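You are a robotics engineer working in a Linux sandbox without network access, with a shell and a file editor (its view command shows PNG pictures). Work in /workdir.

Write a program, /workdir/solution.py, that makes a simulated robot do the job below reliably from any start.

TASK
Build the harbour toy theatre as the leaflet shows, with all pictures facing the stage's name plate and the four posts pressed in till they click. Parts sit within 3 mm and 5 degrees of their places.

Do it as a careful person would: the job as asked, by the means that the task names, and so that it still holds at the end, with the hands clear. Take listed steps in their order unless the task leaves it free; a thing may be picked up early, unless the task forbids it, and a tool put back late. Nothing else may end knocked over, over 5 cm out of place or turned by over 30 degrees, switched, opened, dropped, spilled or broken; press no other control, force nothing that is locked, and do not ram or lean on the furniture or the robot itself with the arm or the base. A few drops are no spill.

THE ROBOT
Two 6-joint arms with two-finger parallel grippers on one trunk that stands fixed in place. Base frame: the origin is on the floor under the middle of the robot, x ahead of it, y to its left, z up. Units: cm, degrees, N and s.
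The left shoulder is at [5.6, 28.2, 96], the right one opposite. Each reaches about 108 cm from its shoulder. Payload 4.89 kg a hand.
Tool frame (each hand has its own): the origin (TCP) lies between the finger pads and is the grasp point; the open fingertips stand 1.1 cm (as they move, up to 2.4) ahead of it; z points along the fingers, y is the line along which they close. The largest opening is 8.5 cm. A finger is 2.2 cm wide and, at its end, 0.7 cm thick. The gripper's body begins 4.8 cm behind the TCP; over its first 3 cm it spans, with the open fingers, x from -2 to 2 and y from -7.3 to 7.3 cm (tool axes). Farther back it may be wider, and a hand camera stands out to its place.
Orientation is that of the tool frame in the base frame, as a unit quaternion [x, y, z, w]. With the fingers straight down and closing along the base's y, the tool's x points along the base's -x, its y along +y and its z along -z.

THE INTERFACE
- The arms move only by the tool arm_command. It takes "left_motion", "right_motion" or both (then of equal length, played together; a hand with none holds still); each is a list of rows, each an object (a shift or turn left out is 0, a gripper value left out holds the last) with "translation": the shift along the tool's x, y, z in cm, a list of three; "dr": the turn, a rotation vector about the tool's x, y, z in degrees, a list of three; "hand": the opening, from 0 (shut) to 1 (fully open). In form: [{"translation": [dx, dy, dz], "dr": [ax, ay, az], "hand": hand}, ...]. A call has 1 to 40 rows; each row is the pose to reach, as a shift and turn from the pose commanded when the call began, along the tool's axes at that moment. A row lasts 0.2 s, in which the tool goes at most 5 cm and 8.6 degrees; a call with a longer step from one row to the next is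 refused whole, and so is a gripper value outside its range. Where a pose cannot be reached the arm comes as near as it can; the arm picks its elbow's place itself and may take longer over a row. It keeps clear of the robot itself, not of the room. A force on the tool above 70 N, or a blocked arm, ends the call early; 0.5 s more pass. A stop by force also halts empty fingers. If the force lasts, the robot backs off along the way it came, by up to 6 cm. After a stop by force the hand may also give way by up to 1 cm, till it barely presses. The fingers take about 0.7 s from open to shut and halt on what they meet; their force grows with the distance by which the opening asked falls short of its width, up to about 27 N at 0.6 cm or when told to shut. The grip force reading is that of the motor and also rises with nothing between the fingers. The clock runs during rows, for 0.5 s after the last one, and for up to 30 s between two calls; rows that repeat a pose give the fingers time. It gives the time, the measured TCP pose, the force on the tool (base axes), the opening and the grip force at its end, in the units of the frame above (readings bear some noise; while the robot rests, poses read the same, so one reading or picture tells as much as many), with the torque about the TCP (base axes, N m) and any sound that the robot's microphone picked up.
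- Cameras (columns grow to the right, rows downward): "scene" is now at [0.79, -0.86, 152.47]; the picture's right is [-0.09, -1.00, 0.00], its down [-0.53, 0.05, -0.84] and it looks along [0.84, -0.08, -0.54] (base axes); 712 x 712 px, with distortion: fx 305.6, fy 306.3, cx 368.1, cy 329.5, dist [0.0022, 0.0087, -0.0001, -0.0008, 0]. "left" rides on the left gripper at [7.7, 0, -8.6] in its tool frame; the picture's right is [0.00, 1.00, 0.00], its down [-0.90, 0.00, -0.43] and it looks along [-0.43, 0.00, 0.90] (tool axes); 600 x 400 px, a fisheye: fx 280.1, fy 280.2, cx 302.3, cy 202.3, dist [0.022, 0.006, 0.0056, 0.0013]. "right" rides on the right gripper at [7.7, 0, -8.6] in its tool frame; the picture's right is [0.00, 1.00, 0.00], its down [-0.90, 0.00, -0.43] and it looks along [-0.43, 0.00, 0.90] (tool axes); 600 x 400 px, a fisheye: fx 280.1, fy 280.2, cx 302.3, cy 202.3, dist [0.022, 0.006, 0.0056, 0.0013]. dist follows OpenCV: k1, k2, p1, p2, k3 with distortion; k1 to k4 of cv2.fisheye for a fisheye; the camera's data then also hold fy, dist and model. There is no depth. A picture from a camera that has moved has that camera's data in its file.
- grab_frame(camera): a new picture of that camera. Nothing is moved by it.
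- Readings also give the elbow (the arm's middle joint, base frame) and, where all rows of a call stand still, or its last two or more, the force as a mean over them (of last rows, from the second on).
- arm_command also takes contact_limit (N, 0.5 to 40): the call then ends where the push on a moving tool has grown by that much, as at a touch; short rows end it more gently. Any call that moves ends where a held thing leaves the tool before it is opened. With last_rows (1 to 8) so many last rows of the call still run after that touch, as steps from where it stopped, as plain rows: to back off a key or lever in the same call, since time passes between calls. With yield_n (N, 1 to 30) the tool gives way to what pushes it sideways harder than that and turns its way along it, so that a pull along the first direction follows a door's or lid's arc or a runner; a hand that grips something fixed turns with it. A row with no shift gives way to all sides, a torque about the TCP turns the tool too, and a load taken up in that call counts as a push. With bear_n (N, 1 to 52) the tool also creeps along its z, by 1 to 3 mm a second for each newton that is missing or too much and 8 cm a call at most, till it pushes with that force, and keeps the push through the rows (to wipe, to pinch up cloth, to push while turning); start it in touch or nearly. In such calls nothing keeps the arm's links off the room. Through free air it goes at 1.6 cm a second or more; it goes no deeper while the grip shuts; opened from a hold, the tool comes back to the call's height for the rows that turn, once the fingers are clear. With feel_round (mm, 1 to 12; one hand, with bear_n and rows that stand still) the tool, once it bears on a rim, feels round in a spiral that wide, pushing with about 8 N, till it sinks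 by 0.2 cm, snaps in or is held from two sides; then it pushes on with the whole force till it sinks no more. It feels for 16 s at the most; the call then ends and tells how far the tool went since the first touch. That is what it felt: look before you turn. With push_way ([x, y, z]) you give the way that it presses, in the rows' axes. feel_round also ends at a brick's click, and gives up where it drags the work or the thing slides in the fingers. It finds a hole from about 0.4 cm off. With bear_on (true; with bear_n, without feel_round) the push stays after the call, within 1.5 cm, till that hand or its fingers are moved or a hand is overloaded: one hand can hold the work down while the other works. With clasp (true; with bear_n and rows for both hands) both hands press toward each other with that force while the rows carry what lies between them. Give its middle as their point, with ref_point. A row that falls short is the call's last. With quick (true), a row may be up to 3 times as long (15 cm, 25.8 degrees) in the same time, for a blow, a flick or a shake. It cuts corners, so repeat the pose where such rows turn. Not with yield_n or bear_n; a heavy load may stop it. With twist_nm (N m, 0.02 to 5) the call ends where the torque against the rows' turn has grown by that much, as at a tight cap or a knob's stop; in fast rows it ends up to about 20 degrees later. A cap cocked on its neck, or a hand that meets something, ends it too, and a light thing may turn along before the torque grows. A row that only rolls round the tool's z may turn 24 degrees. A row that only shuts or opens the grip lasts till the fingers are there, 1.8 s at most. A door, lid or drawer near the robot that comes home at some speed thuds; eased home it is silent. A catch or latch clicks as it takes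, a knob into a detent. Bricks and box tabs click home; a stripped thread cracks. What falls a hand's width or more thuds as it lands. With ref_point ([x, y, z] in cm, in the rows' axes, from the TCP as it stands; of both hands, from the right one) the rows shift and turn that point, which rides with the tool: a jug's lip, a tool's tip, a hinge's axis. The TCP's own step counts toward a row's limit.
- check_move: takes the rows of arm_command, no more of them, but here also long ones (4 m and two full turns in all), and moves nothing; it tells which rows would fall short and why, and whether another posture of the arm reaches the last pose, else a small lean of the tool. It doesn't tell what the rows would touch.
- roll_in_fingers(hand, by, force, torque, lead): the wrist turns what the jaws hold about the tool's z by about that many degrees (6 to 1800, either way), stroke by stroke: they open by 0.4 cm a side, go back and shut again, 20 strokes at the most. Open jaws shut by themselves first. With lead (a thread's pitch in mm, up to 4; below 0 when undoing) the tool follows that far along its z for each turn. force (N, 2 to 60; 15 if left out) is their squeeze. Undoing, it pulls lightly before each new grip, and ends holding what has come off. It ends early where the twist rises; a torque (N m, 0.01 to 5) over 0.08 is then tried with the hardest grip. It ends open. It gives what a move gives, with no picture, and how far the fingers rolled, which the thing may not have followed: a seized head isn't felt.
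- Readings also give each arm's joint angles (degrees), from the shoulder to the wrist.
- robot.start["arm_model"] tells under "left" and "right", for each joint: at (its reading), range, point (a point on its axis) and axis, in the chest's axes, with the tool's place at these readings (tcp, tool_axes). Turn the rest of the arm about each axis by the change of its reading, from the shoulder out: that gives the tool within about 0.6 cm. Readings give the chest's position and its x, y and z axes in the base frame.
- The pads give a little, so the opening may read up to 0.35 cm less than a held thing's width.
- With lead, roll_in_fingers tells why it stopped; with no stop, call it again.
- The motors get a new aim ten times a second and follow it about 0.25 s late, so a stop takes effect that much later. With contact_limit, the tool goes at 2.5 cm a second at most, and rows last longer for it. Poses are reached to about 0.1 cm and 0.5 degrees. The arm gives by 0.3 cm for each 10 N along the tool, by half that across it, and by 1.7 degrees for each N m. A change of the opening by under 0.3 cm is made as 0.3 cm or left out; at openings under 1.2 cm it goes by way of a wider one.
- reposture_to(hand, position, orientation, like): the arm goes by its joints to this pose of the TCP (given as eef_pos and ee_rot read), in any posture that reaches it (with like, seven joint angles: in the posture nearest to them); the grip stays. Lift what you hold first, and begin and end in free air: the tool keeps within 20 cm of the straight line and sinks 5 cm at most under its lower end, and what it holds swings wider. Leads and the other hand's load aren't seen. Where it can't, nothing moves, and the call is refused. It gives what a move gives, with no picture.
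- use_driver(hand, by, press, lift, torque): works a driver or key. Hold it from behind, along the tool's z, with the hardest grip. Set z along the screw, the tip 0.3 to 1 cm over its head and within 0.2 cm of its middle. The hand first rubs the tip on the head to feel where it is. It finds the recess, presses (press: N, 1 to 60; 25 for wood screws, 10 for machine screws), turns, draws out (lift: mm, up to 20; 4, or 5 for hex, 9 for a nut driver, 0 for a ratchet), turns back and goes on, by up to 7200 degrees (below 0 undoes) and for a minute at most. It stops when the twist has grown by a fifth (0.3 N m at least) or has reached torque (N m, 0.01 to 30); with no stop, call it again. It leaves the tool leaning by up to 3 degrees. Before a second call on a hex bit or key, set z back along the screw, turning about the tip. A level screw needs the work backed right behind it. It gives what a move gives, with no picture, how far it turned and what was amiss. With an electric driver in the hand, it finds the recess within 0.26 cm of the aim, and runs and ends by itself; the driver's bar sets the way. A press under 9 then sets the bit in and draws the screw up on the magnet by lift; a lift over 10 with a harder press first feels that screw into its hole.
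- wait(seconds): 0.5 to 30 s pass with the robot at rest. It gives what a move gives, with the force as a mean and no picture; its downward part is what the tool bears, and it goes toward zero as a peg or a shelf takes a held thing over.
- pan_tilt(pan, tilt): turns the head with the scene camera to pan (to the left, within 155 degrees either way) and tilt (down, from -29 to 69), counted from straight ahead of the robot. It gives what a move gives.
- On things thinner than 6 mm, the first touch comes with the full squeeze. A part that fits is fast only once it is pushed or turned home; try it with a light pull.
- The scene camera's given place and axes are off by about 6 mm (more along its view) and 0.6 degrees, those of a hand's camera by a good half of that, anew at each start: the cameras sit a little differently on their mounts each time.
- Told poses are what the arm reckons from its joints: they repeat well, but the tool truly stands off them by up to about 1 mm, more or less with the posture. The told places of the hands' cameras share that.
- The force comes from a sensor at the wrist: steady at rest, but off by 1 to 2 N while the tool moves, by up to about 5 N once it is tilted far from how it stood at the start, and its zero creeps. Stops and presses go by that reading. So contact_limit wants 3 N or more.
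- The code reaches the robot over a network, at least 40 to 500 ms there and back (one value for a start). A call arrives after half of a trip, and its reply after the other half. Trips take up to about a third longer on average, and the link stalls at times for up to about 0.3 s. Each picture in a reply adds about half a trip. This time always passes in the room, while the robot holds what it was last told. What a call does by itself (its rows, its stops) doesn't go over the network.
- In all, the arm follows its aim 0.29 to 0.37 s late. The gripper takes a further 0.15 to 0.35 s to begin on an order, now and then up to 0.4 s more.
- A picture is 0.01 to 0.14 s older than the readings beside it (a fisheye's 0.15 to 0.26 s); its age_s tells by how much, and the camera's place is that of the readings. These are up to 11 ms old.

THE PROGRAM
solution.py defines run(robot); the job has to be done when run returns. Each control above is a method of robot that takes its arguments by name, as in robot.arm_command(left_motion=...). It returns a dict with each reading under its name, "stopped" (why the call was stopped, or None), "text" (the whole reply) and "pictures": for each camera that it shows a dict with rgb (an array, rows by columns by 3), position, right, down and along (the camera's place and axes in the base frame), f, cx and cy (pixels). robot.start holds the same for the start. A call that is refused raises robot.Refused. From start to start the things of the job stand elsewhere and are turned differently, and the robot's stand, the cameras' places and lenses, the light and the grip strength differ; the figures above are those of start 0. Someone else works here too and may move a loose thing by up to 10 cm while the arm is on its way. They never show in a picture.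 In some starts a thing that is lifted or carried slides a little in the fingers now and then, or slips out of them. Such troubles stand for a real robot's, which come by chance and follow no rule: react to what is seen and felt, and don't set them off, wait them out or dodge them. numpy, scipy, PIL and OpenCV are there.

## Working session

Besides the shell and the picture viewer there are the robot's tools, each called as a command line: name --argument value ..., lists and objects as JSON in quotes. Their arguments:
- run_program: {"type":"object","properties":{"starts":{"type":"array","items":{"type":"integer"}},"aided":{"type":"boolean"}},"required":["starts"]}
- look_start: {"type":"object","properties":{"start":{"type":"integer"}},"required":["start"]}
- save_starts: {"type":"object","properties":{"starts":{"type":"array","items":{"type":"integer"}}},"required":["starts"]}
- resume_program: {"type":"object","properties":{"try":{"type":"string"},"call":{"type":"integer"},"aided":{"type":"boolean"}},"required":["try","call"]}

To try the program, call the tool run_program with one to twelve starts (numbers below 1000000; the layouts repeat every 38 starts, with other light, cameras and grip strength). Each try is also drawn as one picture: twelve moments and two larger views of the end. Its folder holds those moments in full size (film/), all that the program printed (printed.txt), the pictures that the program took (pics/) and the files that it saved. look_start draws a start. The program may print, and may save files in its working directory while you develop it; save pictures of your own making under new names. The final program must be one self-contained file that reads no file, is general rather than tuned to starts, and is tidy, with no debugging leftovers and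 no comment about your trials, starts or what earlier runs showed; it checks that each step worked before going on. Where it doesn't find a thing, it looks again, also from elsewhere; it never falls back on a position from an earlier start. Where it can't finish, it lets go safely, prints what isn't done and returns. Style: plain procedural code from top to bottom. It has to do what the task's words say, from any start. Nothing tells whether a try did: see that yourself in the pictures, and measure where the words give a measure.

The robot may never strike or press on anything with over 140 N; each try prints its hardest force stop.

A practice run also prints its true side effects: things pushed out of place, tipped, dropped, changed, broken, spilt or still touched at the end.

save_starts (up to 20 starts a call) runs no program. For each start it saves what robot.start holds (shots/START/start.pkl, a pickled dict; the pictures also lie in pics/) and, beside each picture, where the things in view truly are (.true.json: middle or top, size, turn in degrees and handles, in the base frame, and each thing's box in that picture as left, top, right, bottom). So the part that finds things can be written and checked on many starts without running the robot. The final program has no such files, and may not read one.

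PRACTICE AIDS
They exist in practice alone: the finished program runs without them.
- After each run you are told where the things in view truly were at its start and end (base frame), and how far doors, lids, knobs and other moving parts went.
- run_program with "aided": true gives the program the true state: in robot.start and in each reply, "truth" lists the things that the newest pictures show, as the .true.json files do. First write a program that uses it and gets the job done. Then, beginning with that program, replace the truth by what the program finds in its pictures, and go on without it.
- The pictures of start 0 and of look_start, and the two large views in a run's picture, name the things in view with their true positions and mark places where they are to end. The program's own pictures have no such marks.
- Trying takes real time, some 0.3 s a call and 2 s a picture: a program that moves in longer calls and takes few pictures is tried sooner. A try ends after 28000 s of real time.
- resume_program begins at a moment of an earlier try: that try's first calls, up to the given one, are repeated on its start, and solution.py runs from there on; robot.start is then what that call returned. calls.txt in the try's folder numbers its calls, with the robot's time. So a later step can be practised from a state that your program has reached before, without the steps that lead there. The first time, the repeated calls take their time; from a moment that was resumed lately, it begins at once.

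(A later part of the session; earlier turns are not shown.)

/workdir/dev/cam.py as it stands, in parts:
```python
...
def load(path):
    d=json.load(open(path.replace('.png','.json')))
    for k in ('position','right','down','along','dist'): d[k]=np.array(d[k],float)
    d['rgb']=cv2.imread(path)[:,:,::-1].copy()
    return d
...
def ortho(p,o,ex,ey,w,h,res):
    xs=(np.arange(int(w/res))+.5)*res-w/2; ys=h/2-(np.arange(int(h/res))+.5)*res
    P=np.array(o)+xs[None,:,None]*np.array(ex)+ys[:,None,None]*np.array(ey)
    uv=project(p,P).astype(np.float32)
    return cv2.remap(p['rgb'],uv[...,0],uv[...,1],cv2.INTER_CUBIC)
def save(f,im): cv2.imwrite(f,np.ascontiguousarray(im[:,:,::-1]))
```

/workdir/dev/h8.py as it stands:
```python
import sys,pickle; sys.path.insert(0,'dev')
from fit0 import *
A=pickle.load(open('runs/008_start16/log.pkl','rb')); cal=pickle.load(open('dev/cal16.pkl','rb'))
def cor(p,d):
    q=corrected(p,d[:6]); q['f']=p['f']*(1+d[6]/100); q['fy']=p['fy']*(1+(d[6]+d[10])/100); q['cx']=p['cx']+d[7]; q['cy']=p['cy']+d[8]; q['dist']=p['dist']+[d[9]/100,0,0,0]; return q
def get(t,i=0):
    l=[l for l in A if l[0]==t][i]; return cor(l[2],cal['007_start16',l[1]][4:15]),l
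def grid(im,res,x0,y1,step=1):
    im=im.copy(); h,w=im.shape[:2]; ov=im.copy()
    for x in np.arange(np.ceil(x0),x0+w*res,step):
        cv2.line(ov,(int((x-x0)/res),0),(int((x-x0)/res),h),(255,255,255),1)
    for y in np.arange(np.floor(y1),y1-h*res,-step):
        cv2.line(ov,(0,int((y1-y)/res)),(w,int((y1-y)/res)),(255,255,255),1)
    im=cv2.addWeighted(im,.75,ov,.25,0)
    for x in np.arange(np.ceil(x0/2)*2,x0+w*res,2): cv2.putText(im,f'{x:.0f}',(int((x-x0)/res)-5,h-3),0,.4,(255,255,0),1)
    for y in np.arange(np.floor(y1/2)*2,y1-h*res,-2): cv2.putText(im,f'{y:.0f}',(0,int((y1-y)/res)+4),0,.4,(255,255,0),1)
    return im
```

View /workdir/dev/a.png

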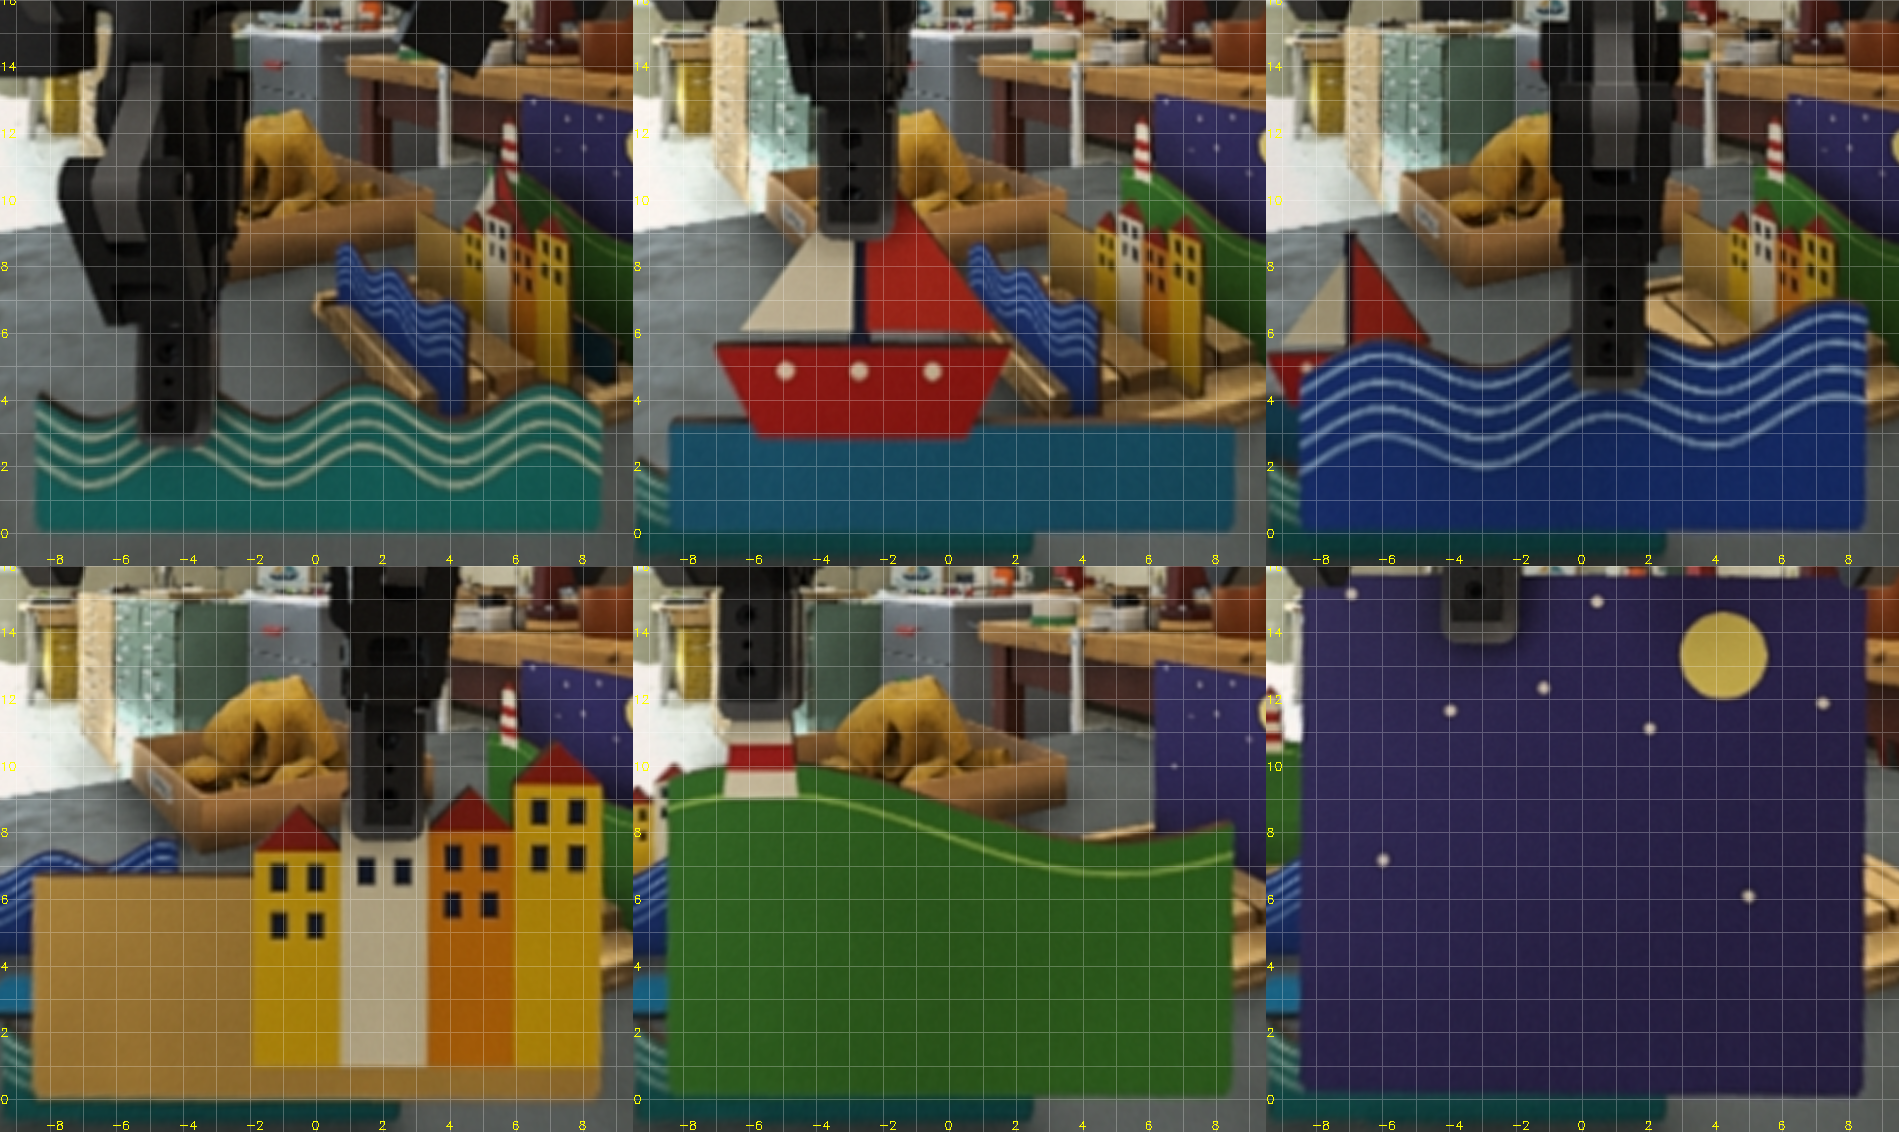

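```bash
cd /workdir; python3 - <<'EOF'
import sys; sys.path.insert(0,'dev')
from h8 import *
def hand(l): return l[5]
c,l=get('post'); p=np.array([55,-14,95-90.3+74.4]); v=c['position']-p; v[2]=0; v/=np.linalg.norm(v); e=np.cross([0,0,1],v)
a=grid(ortho(c,p+[0,0,9.5],e,[0,0,1],4,21,0.02),.02,-2,20)
c,l=get('post',1); p=np.array([55,-12,102-90.3+74.4])
b=grid(ortho(c,p+[0,0,1.5],e,[0,0,1],4,5,0.01),.01,-2,4)
T=[]
for i,y in ((1,0),):
    c,l=get('sun',i); O=np.array([55,-16,86-76.92+74.4]); ex=np.array([-1,0,0])
    T.append(grid(ortho(c,O+[0,0.2,2.5],ex,[0,0,1],27,7,0.025),.025,-13.5,6))
c,l=get('above sun'); A_=np.radians(-93); ex=np.array([np.cos(A_),np.sin(A_),0]); ey=np.array([-ex[1],ex[0],0])
T.append(grid(ortho(c,np.array([96.7,-33.2,75.2])-ey*5,ex,ey,27,15,0.025),.025,-13.5,2.5))
T=np.vstack(T); H=1050
pad=lambda im:np.vstack([im,np.zeros((H-im.shape[0],im.shape[1],3),np.uint8)])
save('dev/a.png',np.hstack([pad(a),pad(b),pad(T)]))
g=lambda t,i=0:get(t,i)[0]['rgb'][::-1,::-1]
save('dev/b.png',np.vstack([np.hstack([g('holder full'),g('holder empty',2),g('holder empty',1)]),np.hstack([g('held post'),g('held sun'),g('sun',0)])]))
EOF
```

```text
(no output)
```

View /workdir/dev/a.png

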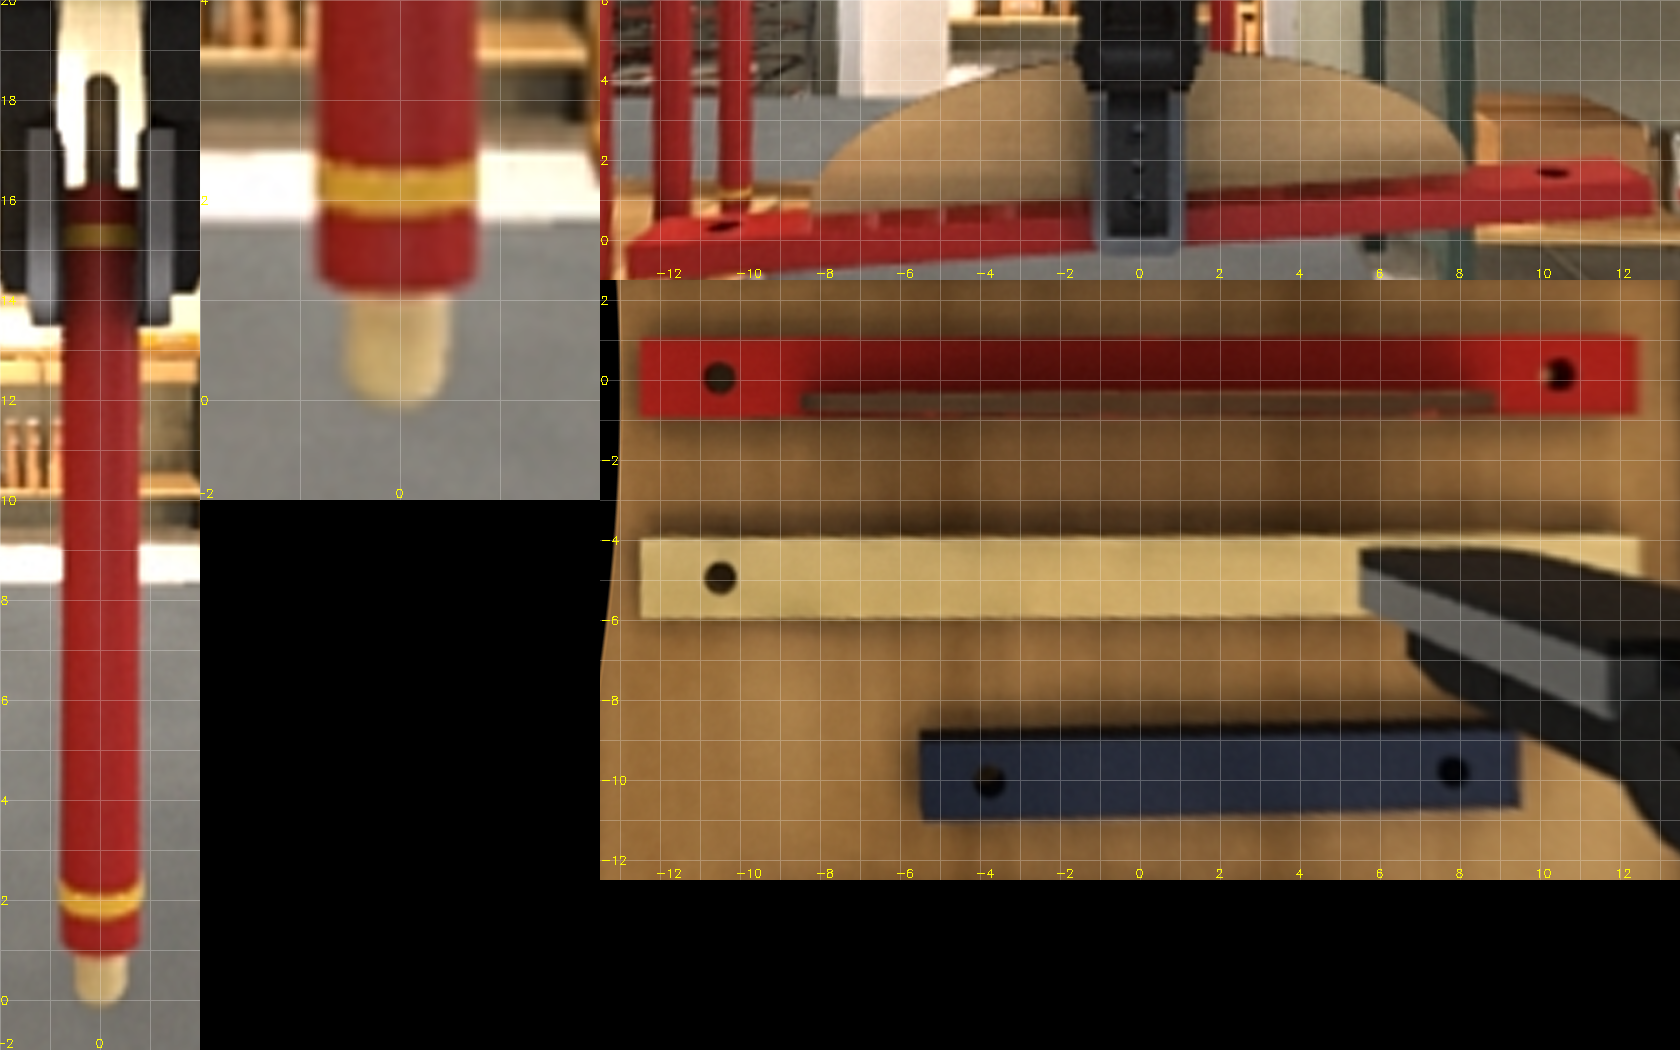

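View /workdir/dev/b.png

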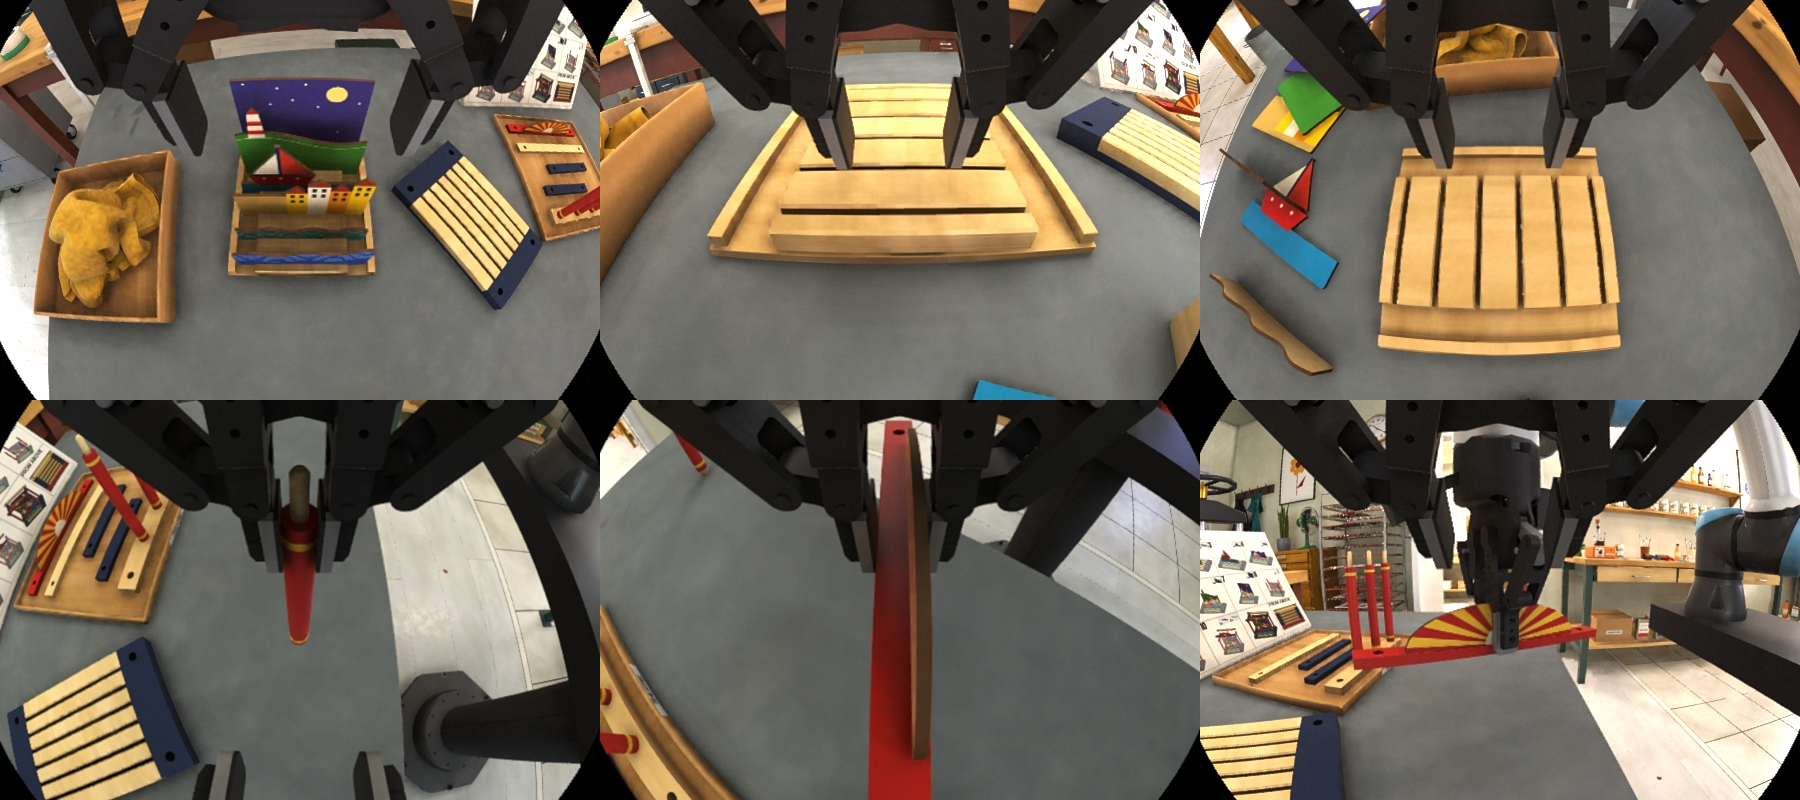

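```bash
cd /workdir; python3 - <<'EOF'
import sys,json; sys.path.insert(0,'dev')
from h8 import *
np.set_printoptions(suppress=True,precision=4,linewidth=200)
for run in ('007_start16','006_start1','008_start16'):
  B=pickle.load(open(f'runs/{run}/log.pkl','rb'))
  for h in ('left','right'):
    V=[]
    for l in B:
        if l[1]!=h or h+'_ee_rot' not in l[4] or l[0]=='early': continue
        R=Rot.from_quat(l[4][h+'_ee_rot']).as_matrix(); q=l[2]
        V.append(np.r_[(q['position']-l[4][h+'_eef_pos'])@R,(q['along']@R)[:2],(q['right']@R)[0]])
    if V: print(run,h,np.mean(V,0),np.std(V,0))
E=[]
for s in range(38):
    p=load(f'shots/{s}/pics/000_scene.png'); o=ortho(p,[55,0,74],[0,-1,0],[1,0,0],10,40,.25).astype(float).mean(1)
    r=o[:,0]-o[:,2]; i=np.argmax(np.diff(r)); E.append(round(75-i*.25))
print(E)
c,l=get('holder empty',0); a=np.radians(-97); ex=np.array([np.cos(a),np.sin(a),0]); ey=np.array([-ex[1],ex[0],0])
a1=grid(ortho(c,[85.9,24.6,75.8],ex,ey,24,24,.04),.04,-12,12)
c,l=get('holder empty',1)
a2=grid(ortho(c,[85.9,24.6,75.8],ex,ey,24,24,.04),.04,-12,12)
B=pickle.load(open('runs/007_start16/log.pkl','rb')); l=[l for l in B if l[0]=='posts'][1]; c=cor(l[2],cal['007_start16','right'][4:15])
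a=np.radians(-93); ex=np.array([np.cos(a),np.sin(a),0]); ey=np.array([-ex[1],ex[0],0])
c,l=get('above post')
a3=grid(ortho(c,[86.4,-32.6,75.5],ex,ey,36,36,.06),.06,-18,18,2)
save('dev/a.png',np.hstack([a1,a2,a3]))
EOF
```

```text
007_start16 left [ 7.6819 -0.0173 -8.6541 -0.4305  0.0011  0.0012] [0.0224 0.0257 0.0132 0.0008 0.001  0.0006]
007_start16 right [ 7.6617 -0.0327 -8.5817 -0.4305  0.0015  0.0008] [0.0391 0.0227 0.0207 0.001  0.0007 0.0008]
008_start16 left [ 7.677  -0.0057 -8.646  -0.4305  0.001   0.0015] [0.0381 0.0179 0.0193 0.0009 0.0007 0.0007]
008_start16 right [ 7.6753 -0.0191 -8.5968 -0.4306  0.0005  0.0009] [0.0267 0.0615 0.0095 0.0016 0.0009 0.0002]
[44, 43, 48, 44, 44, 43, 44, 50, 45, 44, 47, 44, 43, 44, 44, 49, 44, 44, 44, 44, 49, 44, 46, 44, 44, 49, 44, 44, 43, 45, 44, 44, 44, 44, 44, 46, 45, 45]
```

View /workdir/dev/a.png

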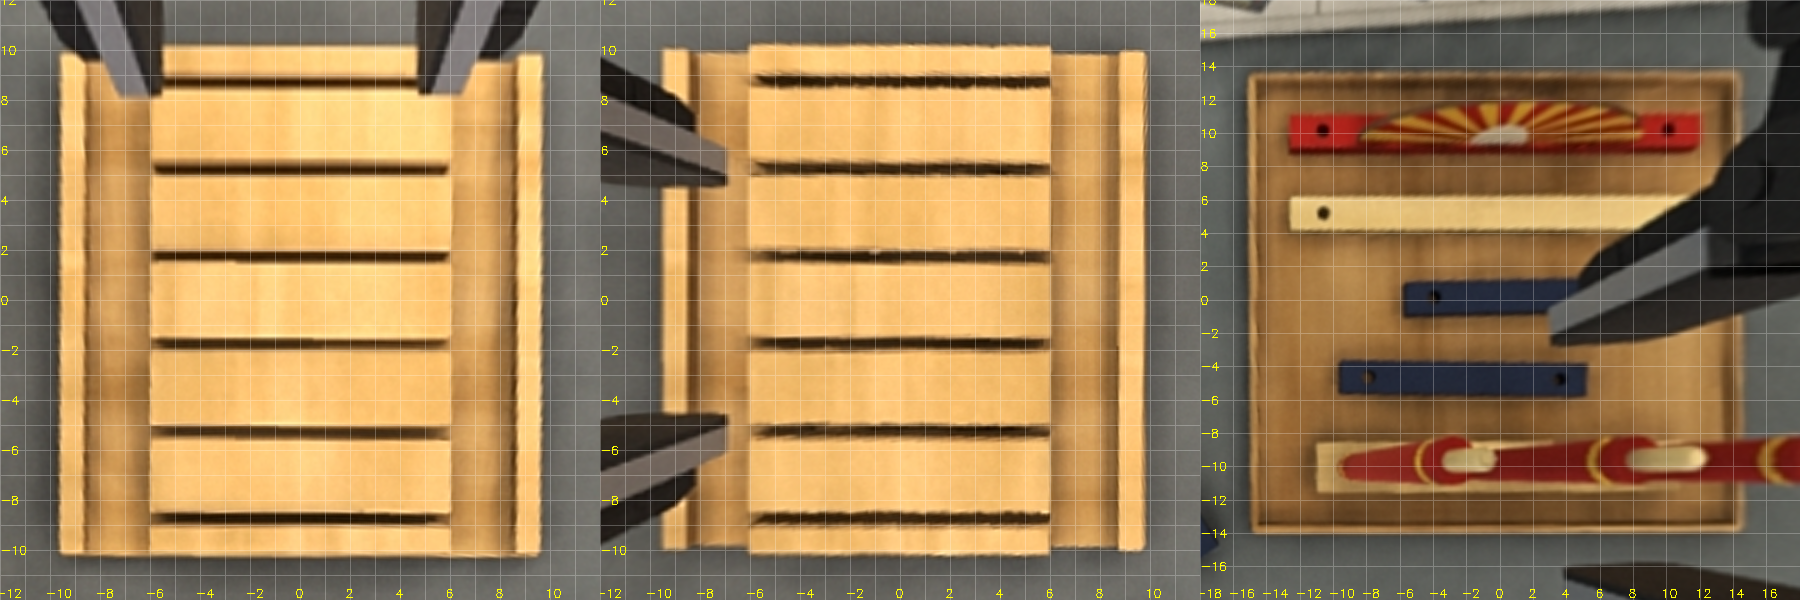

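```bash
cd /workdir; ls; ls dev runs; cat dev/lib0.py; cat dev/cam.py; cat dev/fit0.py
```

```text
dev
pics
runs
shots
solution.py
start0
dev:
a.png
b.png
cal1.pkl
cal16.pkl
cam.py
fit0.py
h8.py
kin.py
lib0.py
m0.png
m1.png
m2.py
m3.py
m_stage.py
o_harbour.pkl
o_high.pkl
o_lighthouse.pkl
o_low.pkl
o_night.pkl
o_sailing.pkl

runs:
003_start9
004_start0
005_start0
006_start1
007_start16
008_start16
import numpy as np, cv2, pickle
from scipy.spatial.transform import Rotation as Rot
S={}
def note(r):
    S['r']=r
    return r
def init(robot):
    S['robot']=robot; note(robot.start)
    for h in ('left','right'):
        S[h]=[np.array(robot.start[h+'_eef_pos'],float),Rot.from_quat(robot.start[h+'_ee_rot'])]
def down(yaw,pitch=0,roll=0):
    # yaw 0: tool x = -X ; pitch>0 leans the fingers forward
    return Rot.from_euler('z',yaw,degrees=True)*Rot.from_euler('x',roll,degrees=True)*Rot.from_euler('y',180-pitch,degrees=True)
def move(h,p,R=None,hand=None,step=4.5,turn=8,**kw):
    while True:
        p0,R0=S[h]
        R=R0 if R is None else R
        p=np.array(p,float)
        d=R0.inv().apply(p-p0); rv=(R0.inv()*R).as_rotvec(degrees=True)
        n=max(1,int(np.ceil(max(np.linalg.norm(d)/step,np.linalg.norm(rv)/turn))))
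        m=min(n,40)
        rows=[{'translation':list(d*(i+1)/n),'dr':list(rv*(i+1)/n)} for i in range(m)]
        if hand is not None:
            for r in rows: r['hand']=hand
        r=note(S['robot'].arm_command(**{h+'_motion':rows},**kw))
        S[h]=[p0+R0.apply(d*m/n),R0*Rot.from_rotvec(rv*m/n,degrees=True)]
        e=np.array(r[h+'_eef_pos'])-S[h][0]
        if r['stopped'] or np.linalg.norm(e)>0.5:
            print('STOP',r['stopped'],e,[l for l in r['text'].split(chr(10)) if 'reach' in l])
            S[h]=[np.array(r[h+'_eef_pos'],float),Rot.from_quat(r[h+'_ee_rot'])]
            return r
        if m==n: return r
def cam_at(h,c,R,**kw):
    return move(h,np.array(c,float)-R.apply([7.7,0,-8.6]),R,**kw)
def snap(h):
    r=S['robot'].grab_frame(camera=h)
    return r['pictures'][h]
import numpy as np, cv2, json
def load(path):
    d=json.load(open(path.replace('.png','.json')))
    for k in ('position','right','down','along','dist'): d[k]=np.array(d[k],float)
    d['rgb']=cv2.imread(path)[:,:,::-1].copy()
    return d
def axes(p): return np.array([p['right'],p['down'],p['along']])
def project(p,P):
    P=np.asarray(P,float); c=(P-p['position'])@axes(p).T
    k=p['dist']
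    if p['model']=='fisheye':
        r=np.hypot(c[...,0],c[...,1]); t=np.arctan2(r,c[...,2]); t2=t*t
        s=t*(1+t2*(k[0]+t2*(k[1]+t2*(k[2]+t2*k[3]))))/np.maximum(r,1e-9)
        x,y=c[...,0]*s,c[...,1]*s
    else:
        a,b=c[...,0]/c[...,2],c[...,1]/c[...,2]; r2=a*a+b*b
        s=1+r2*(k[0]+r2*(k[1]+r2*k[4]))
        x=a*s+2*k[2]*a*b+k[3]*(r2+2*a*a); y=b*s+k[2]*(r2+2*b*b)+2*k[3]*a*b
    return np.stack([p['f']*x+p['cx'],p['fy']*y+p['cy']],-1)
def rays(p,uv):
    uv=np.asarray(uv,float); x=(uv[...,0]-p['cx'])/p['f']; y=(uv[...,1]-p['cy'])/p['fy']; k=p['dist']
    if p['model']=='fisheye':
        r=np.hypot(x,y); t=r.copy()
        for _ in range(12):
            t2=t*t; t=r/(1+t2*(k[0]+t2*(k[1]+t2*(k[2]+t2*k[3]))))
        s=np.sin(t)/np.maximum(r,1e-9); c=np.stack([x*s,y*s,np.cos(t)],-1)
    else:
        a,b=x.copy(),y.copy()
        for _ in range(10):
            r2=a*a+b*b; s=1+r2*(k[0]+r2*(k[1]+r2*k[4]))
            a,b=(x-2*k[2]*a*b-k[3]*(r2+2*a*a))/s,(y-k[2]*(r2+2*b*b)-2*k[3]*a*b)/s
        c=np.stack([a,b,np.ones_like(a)],-1); c/=np.linalg.norm(c,axis=-1,keepdims=True)
    return c@axes(p)
def onz(p,uv,z):
    d=rays(p,uv); return p['position']+d*((z-p['position'][2])/d[...,2])[...,None]
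def ortho(p,o,ex,ey,w,h,res):
    xs=(np.arange(int(w/res))+.5)*res-w/2; ys=h/2-(np.arange(int(h/res))+.5)*res
    P=np.array(o)+xs[None,:,None]*np.array(ex)+ys[:,None,None]*np.array(ey)
    uv=project(p,P).astype(np.float32)
    return cv2.remap(p['rgb'],uv[...,0],uv[...,1],cv2.INTER_CUBIC)
def save(f,im): cv2.imwrite(f,np.ascontiguousarray(im[:,:,::-1]))
import numpy as np, cv2
from cam import *
from scipy.spatial.transform import Rotation as Rot
from scipy.optimize import least_squares
def corrected(p,d):
    A=axes(p); q=dict(p); q['position']=p['position']+d[:3]@A
    B=Rot.from_rotvec(np.radians(d[3:])).as_matrix().T@A
    q['right'],q['down'],q['along']=B; return q
def edges(p,P,T,I,Wc,R):
    uv=project(p,P); t=project(p,P+.02*T)-uv; t/=np.linalg.norm(t,axis=1,keepdims=True)
    n=np.stack([-t[:,1],t[:,0]],1); n*=np.sign(((project(p,P+.02*I)-uv)*n).sum(1))[:,None]
    s=np.arange(-R-2,R+2.01,.5); img=p.setdefault('f32',p['rgb'].astype(np.float32))
    prof=0
    for k in (-1,0,1):
        q=(uv[:,None]+s[None,:,None]*n[:,None]+k*t[:,None]).astype(np.float32)
        prof=prof+cv2.remap(img,q[...,0],q[...,1],cv2.INTER_CUBIC)/3
    G=prof[:,2:]-prof[:,:-2]; s=s[1:-1]
    g=np.where(np.abs(Wc).sum(1)[:,None]>0,np.einsum('nsc,nc->ns',G,Wc),np.linalg.norm(G,axis=2)/1.7)
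    g=(g[:,:-2]+2*g[:,1:-1]+g[:,2:])/4; s=s[1:-1]
    pk=(g[:,1:-1]>=g[:,:-2])&(g[:,1:-1]>g[:,2:])
    sc=np.where(pk,g[:,1:-1],0)*np.exp(-.5*(s[1:-1]/R)**2); j=sc.argmax(1)+1; i=np.arange(len(j))
    a,b,c=g[i,j-1],g[i,j],g[i,j+1]
    off=s[j]+.25*(a-c)/np.minimum(a-2*b+c,-1e-6)
    h,w=img.shape[:2]
    ok=(sc.max(1)>2)&(uv[:,0]>5)&(uv[:,0]<w-5)&(uv[:,1]>5)&(uv[:,1]<h-5)
    return uv+off[:,None]*n,n,b,ok
def seg(a,b,inside,w,tag,step=.4):
    a,b=np.array(a,float),np.array(b,float); L=np.linalg.norm(b-a); k=max(1,int(L/step))
    return [(a+(b-a)*(i+.5)/k,(b-a)/L,inside,w,tag) for i in range(k)]
def ring(c,r,w,tag,k=16):
    return [(np.array(c)+r*np.array([np.cos(a),np.sin(a),0]),[-np.sin(a),np.cos(a),0],[np.cos(a),np.sin(a),0],w,tag) for a in np.arange(k)*2*np.pi/k]
def pack(L): return [np.array([l[i] for l in L],float) for i in range(4)]+[np.array([l[4] for l in L])]
def pose(x,y,z,yaw,rx=0,ry=0):
    M=np.eye(4); M[:3,:3]=Rot.from_euler('ZYX',[yaw,ry,rx],degrees=True).as_matrix(); M[:3,3]=x,y,z; return M
def tp(M,P): return np.asarray(P)@M[:3,:3].T+M[:3,3]
def tv(M,P): return np.asarray(P)@M[:3,:3].T
```

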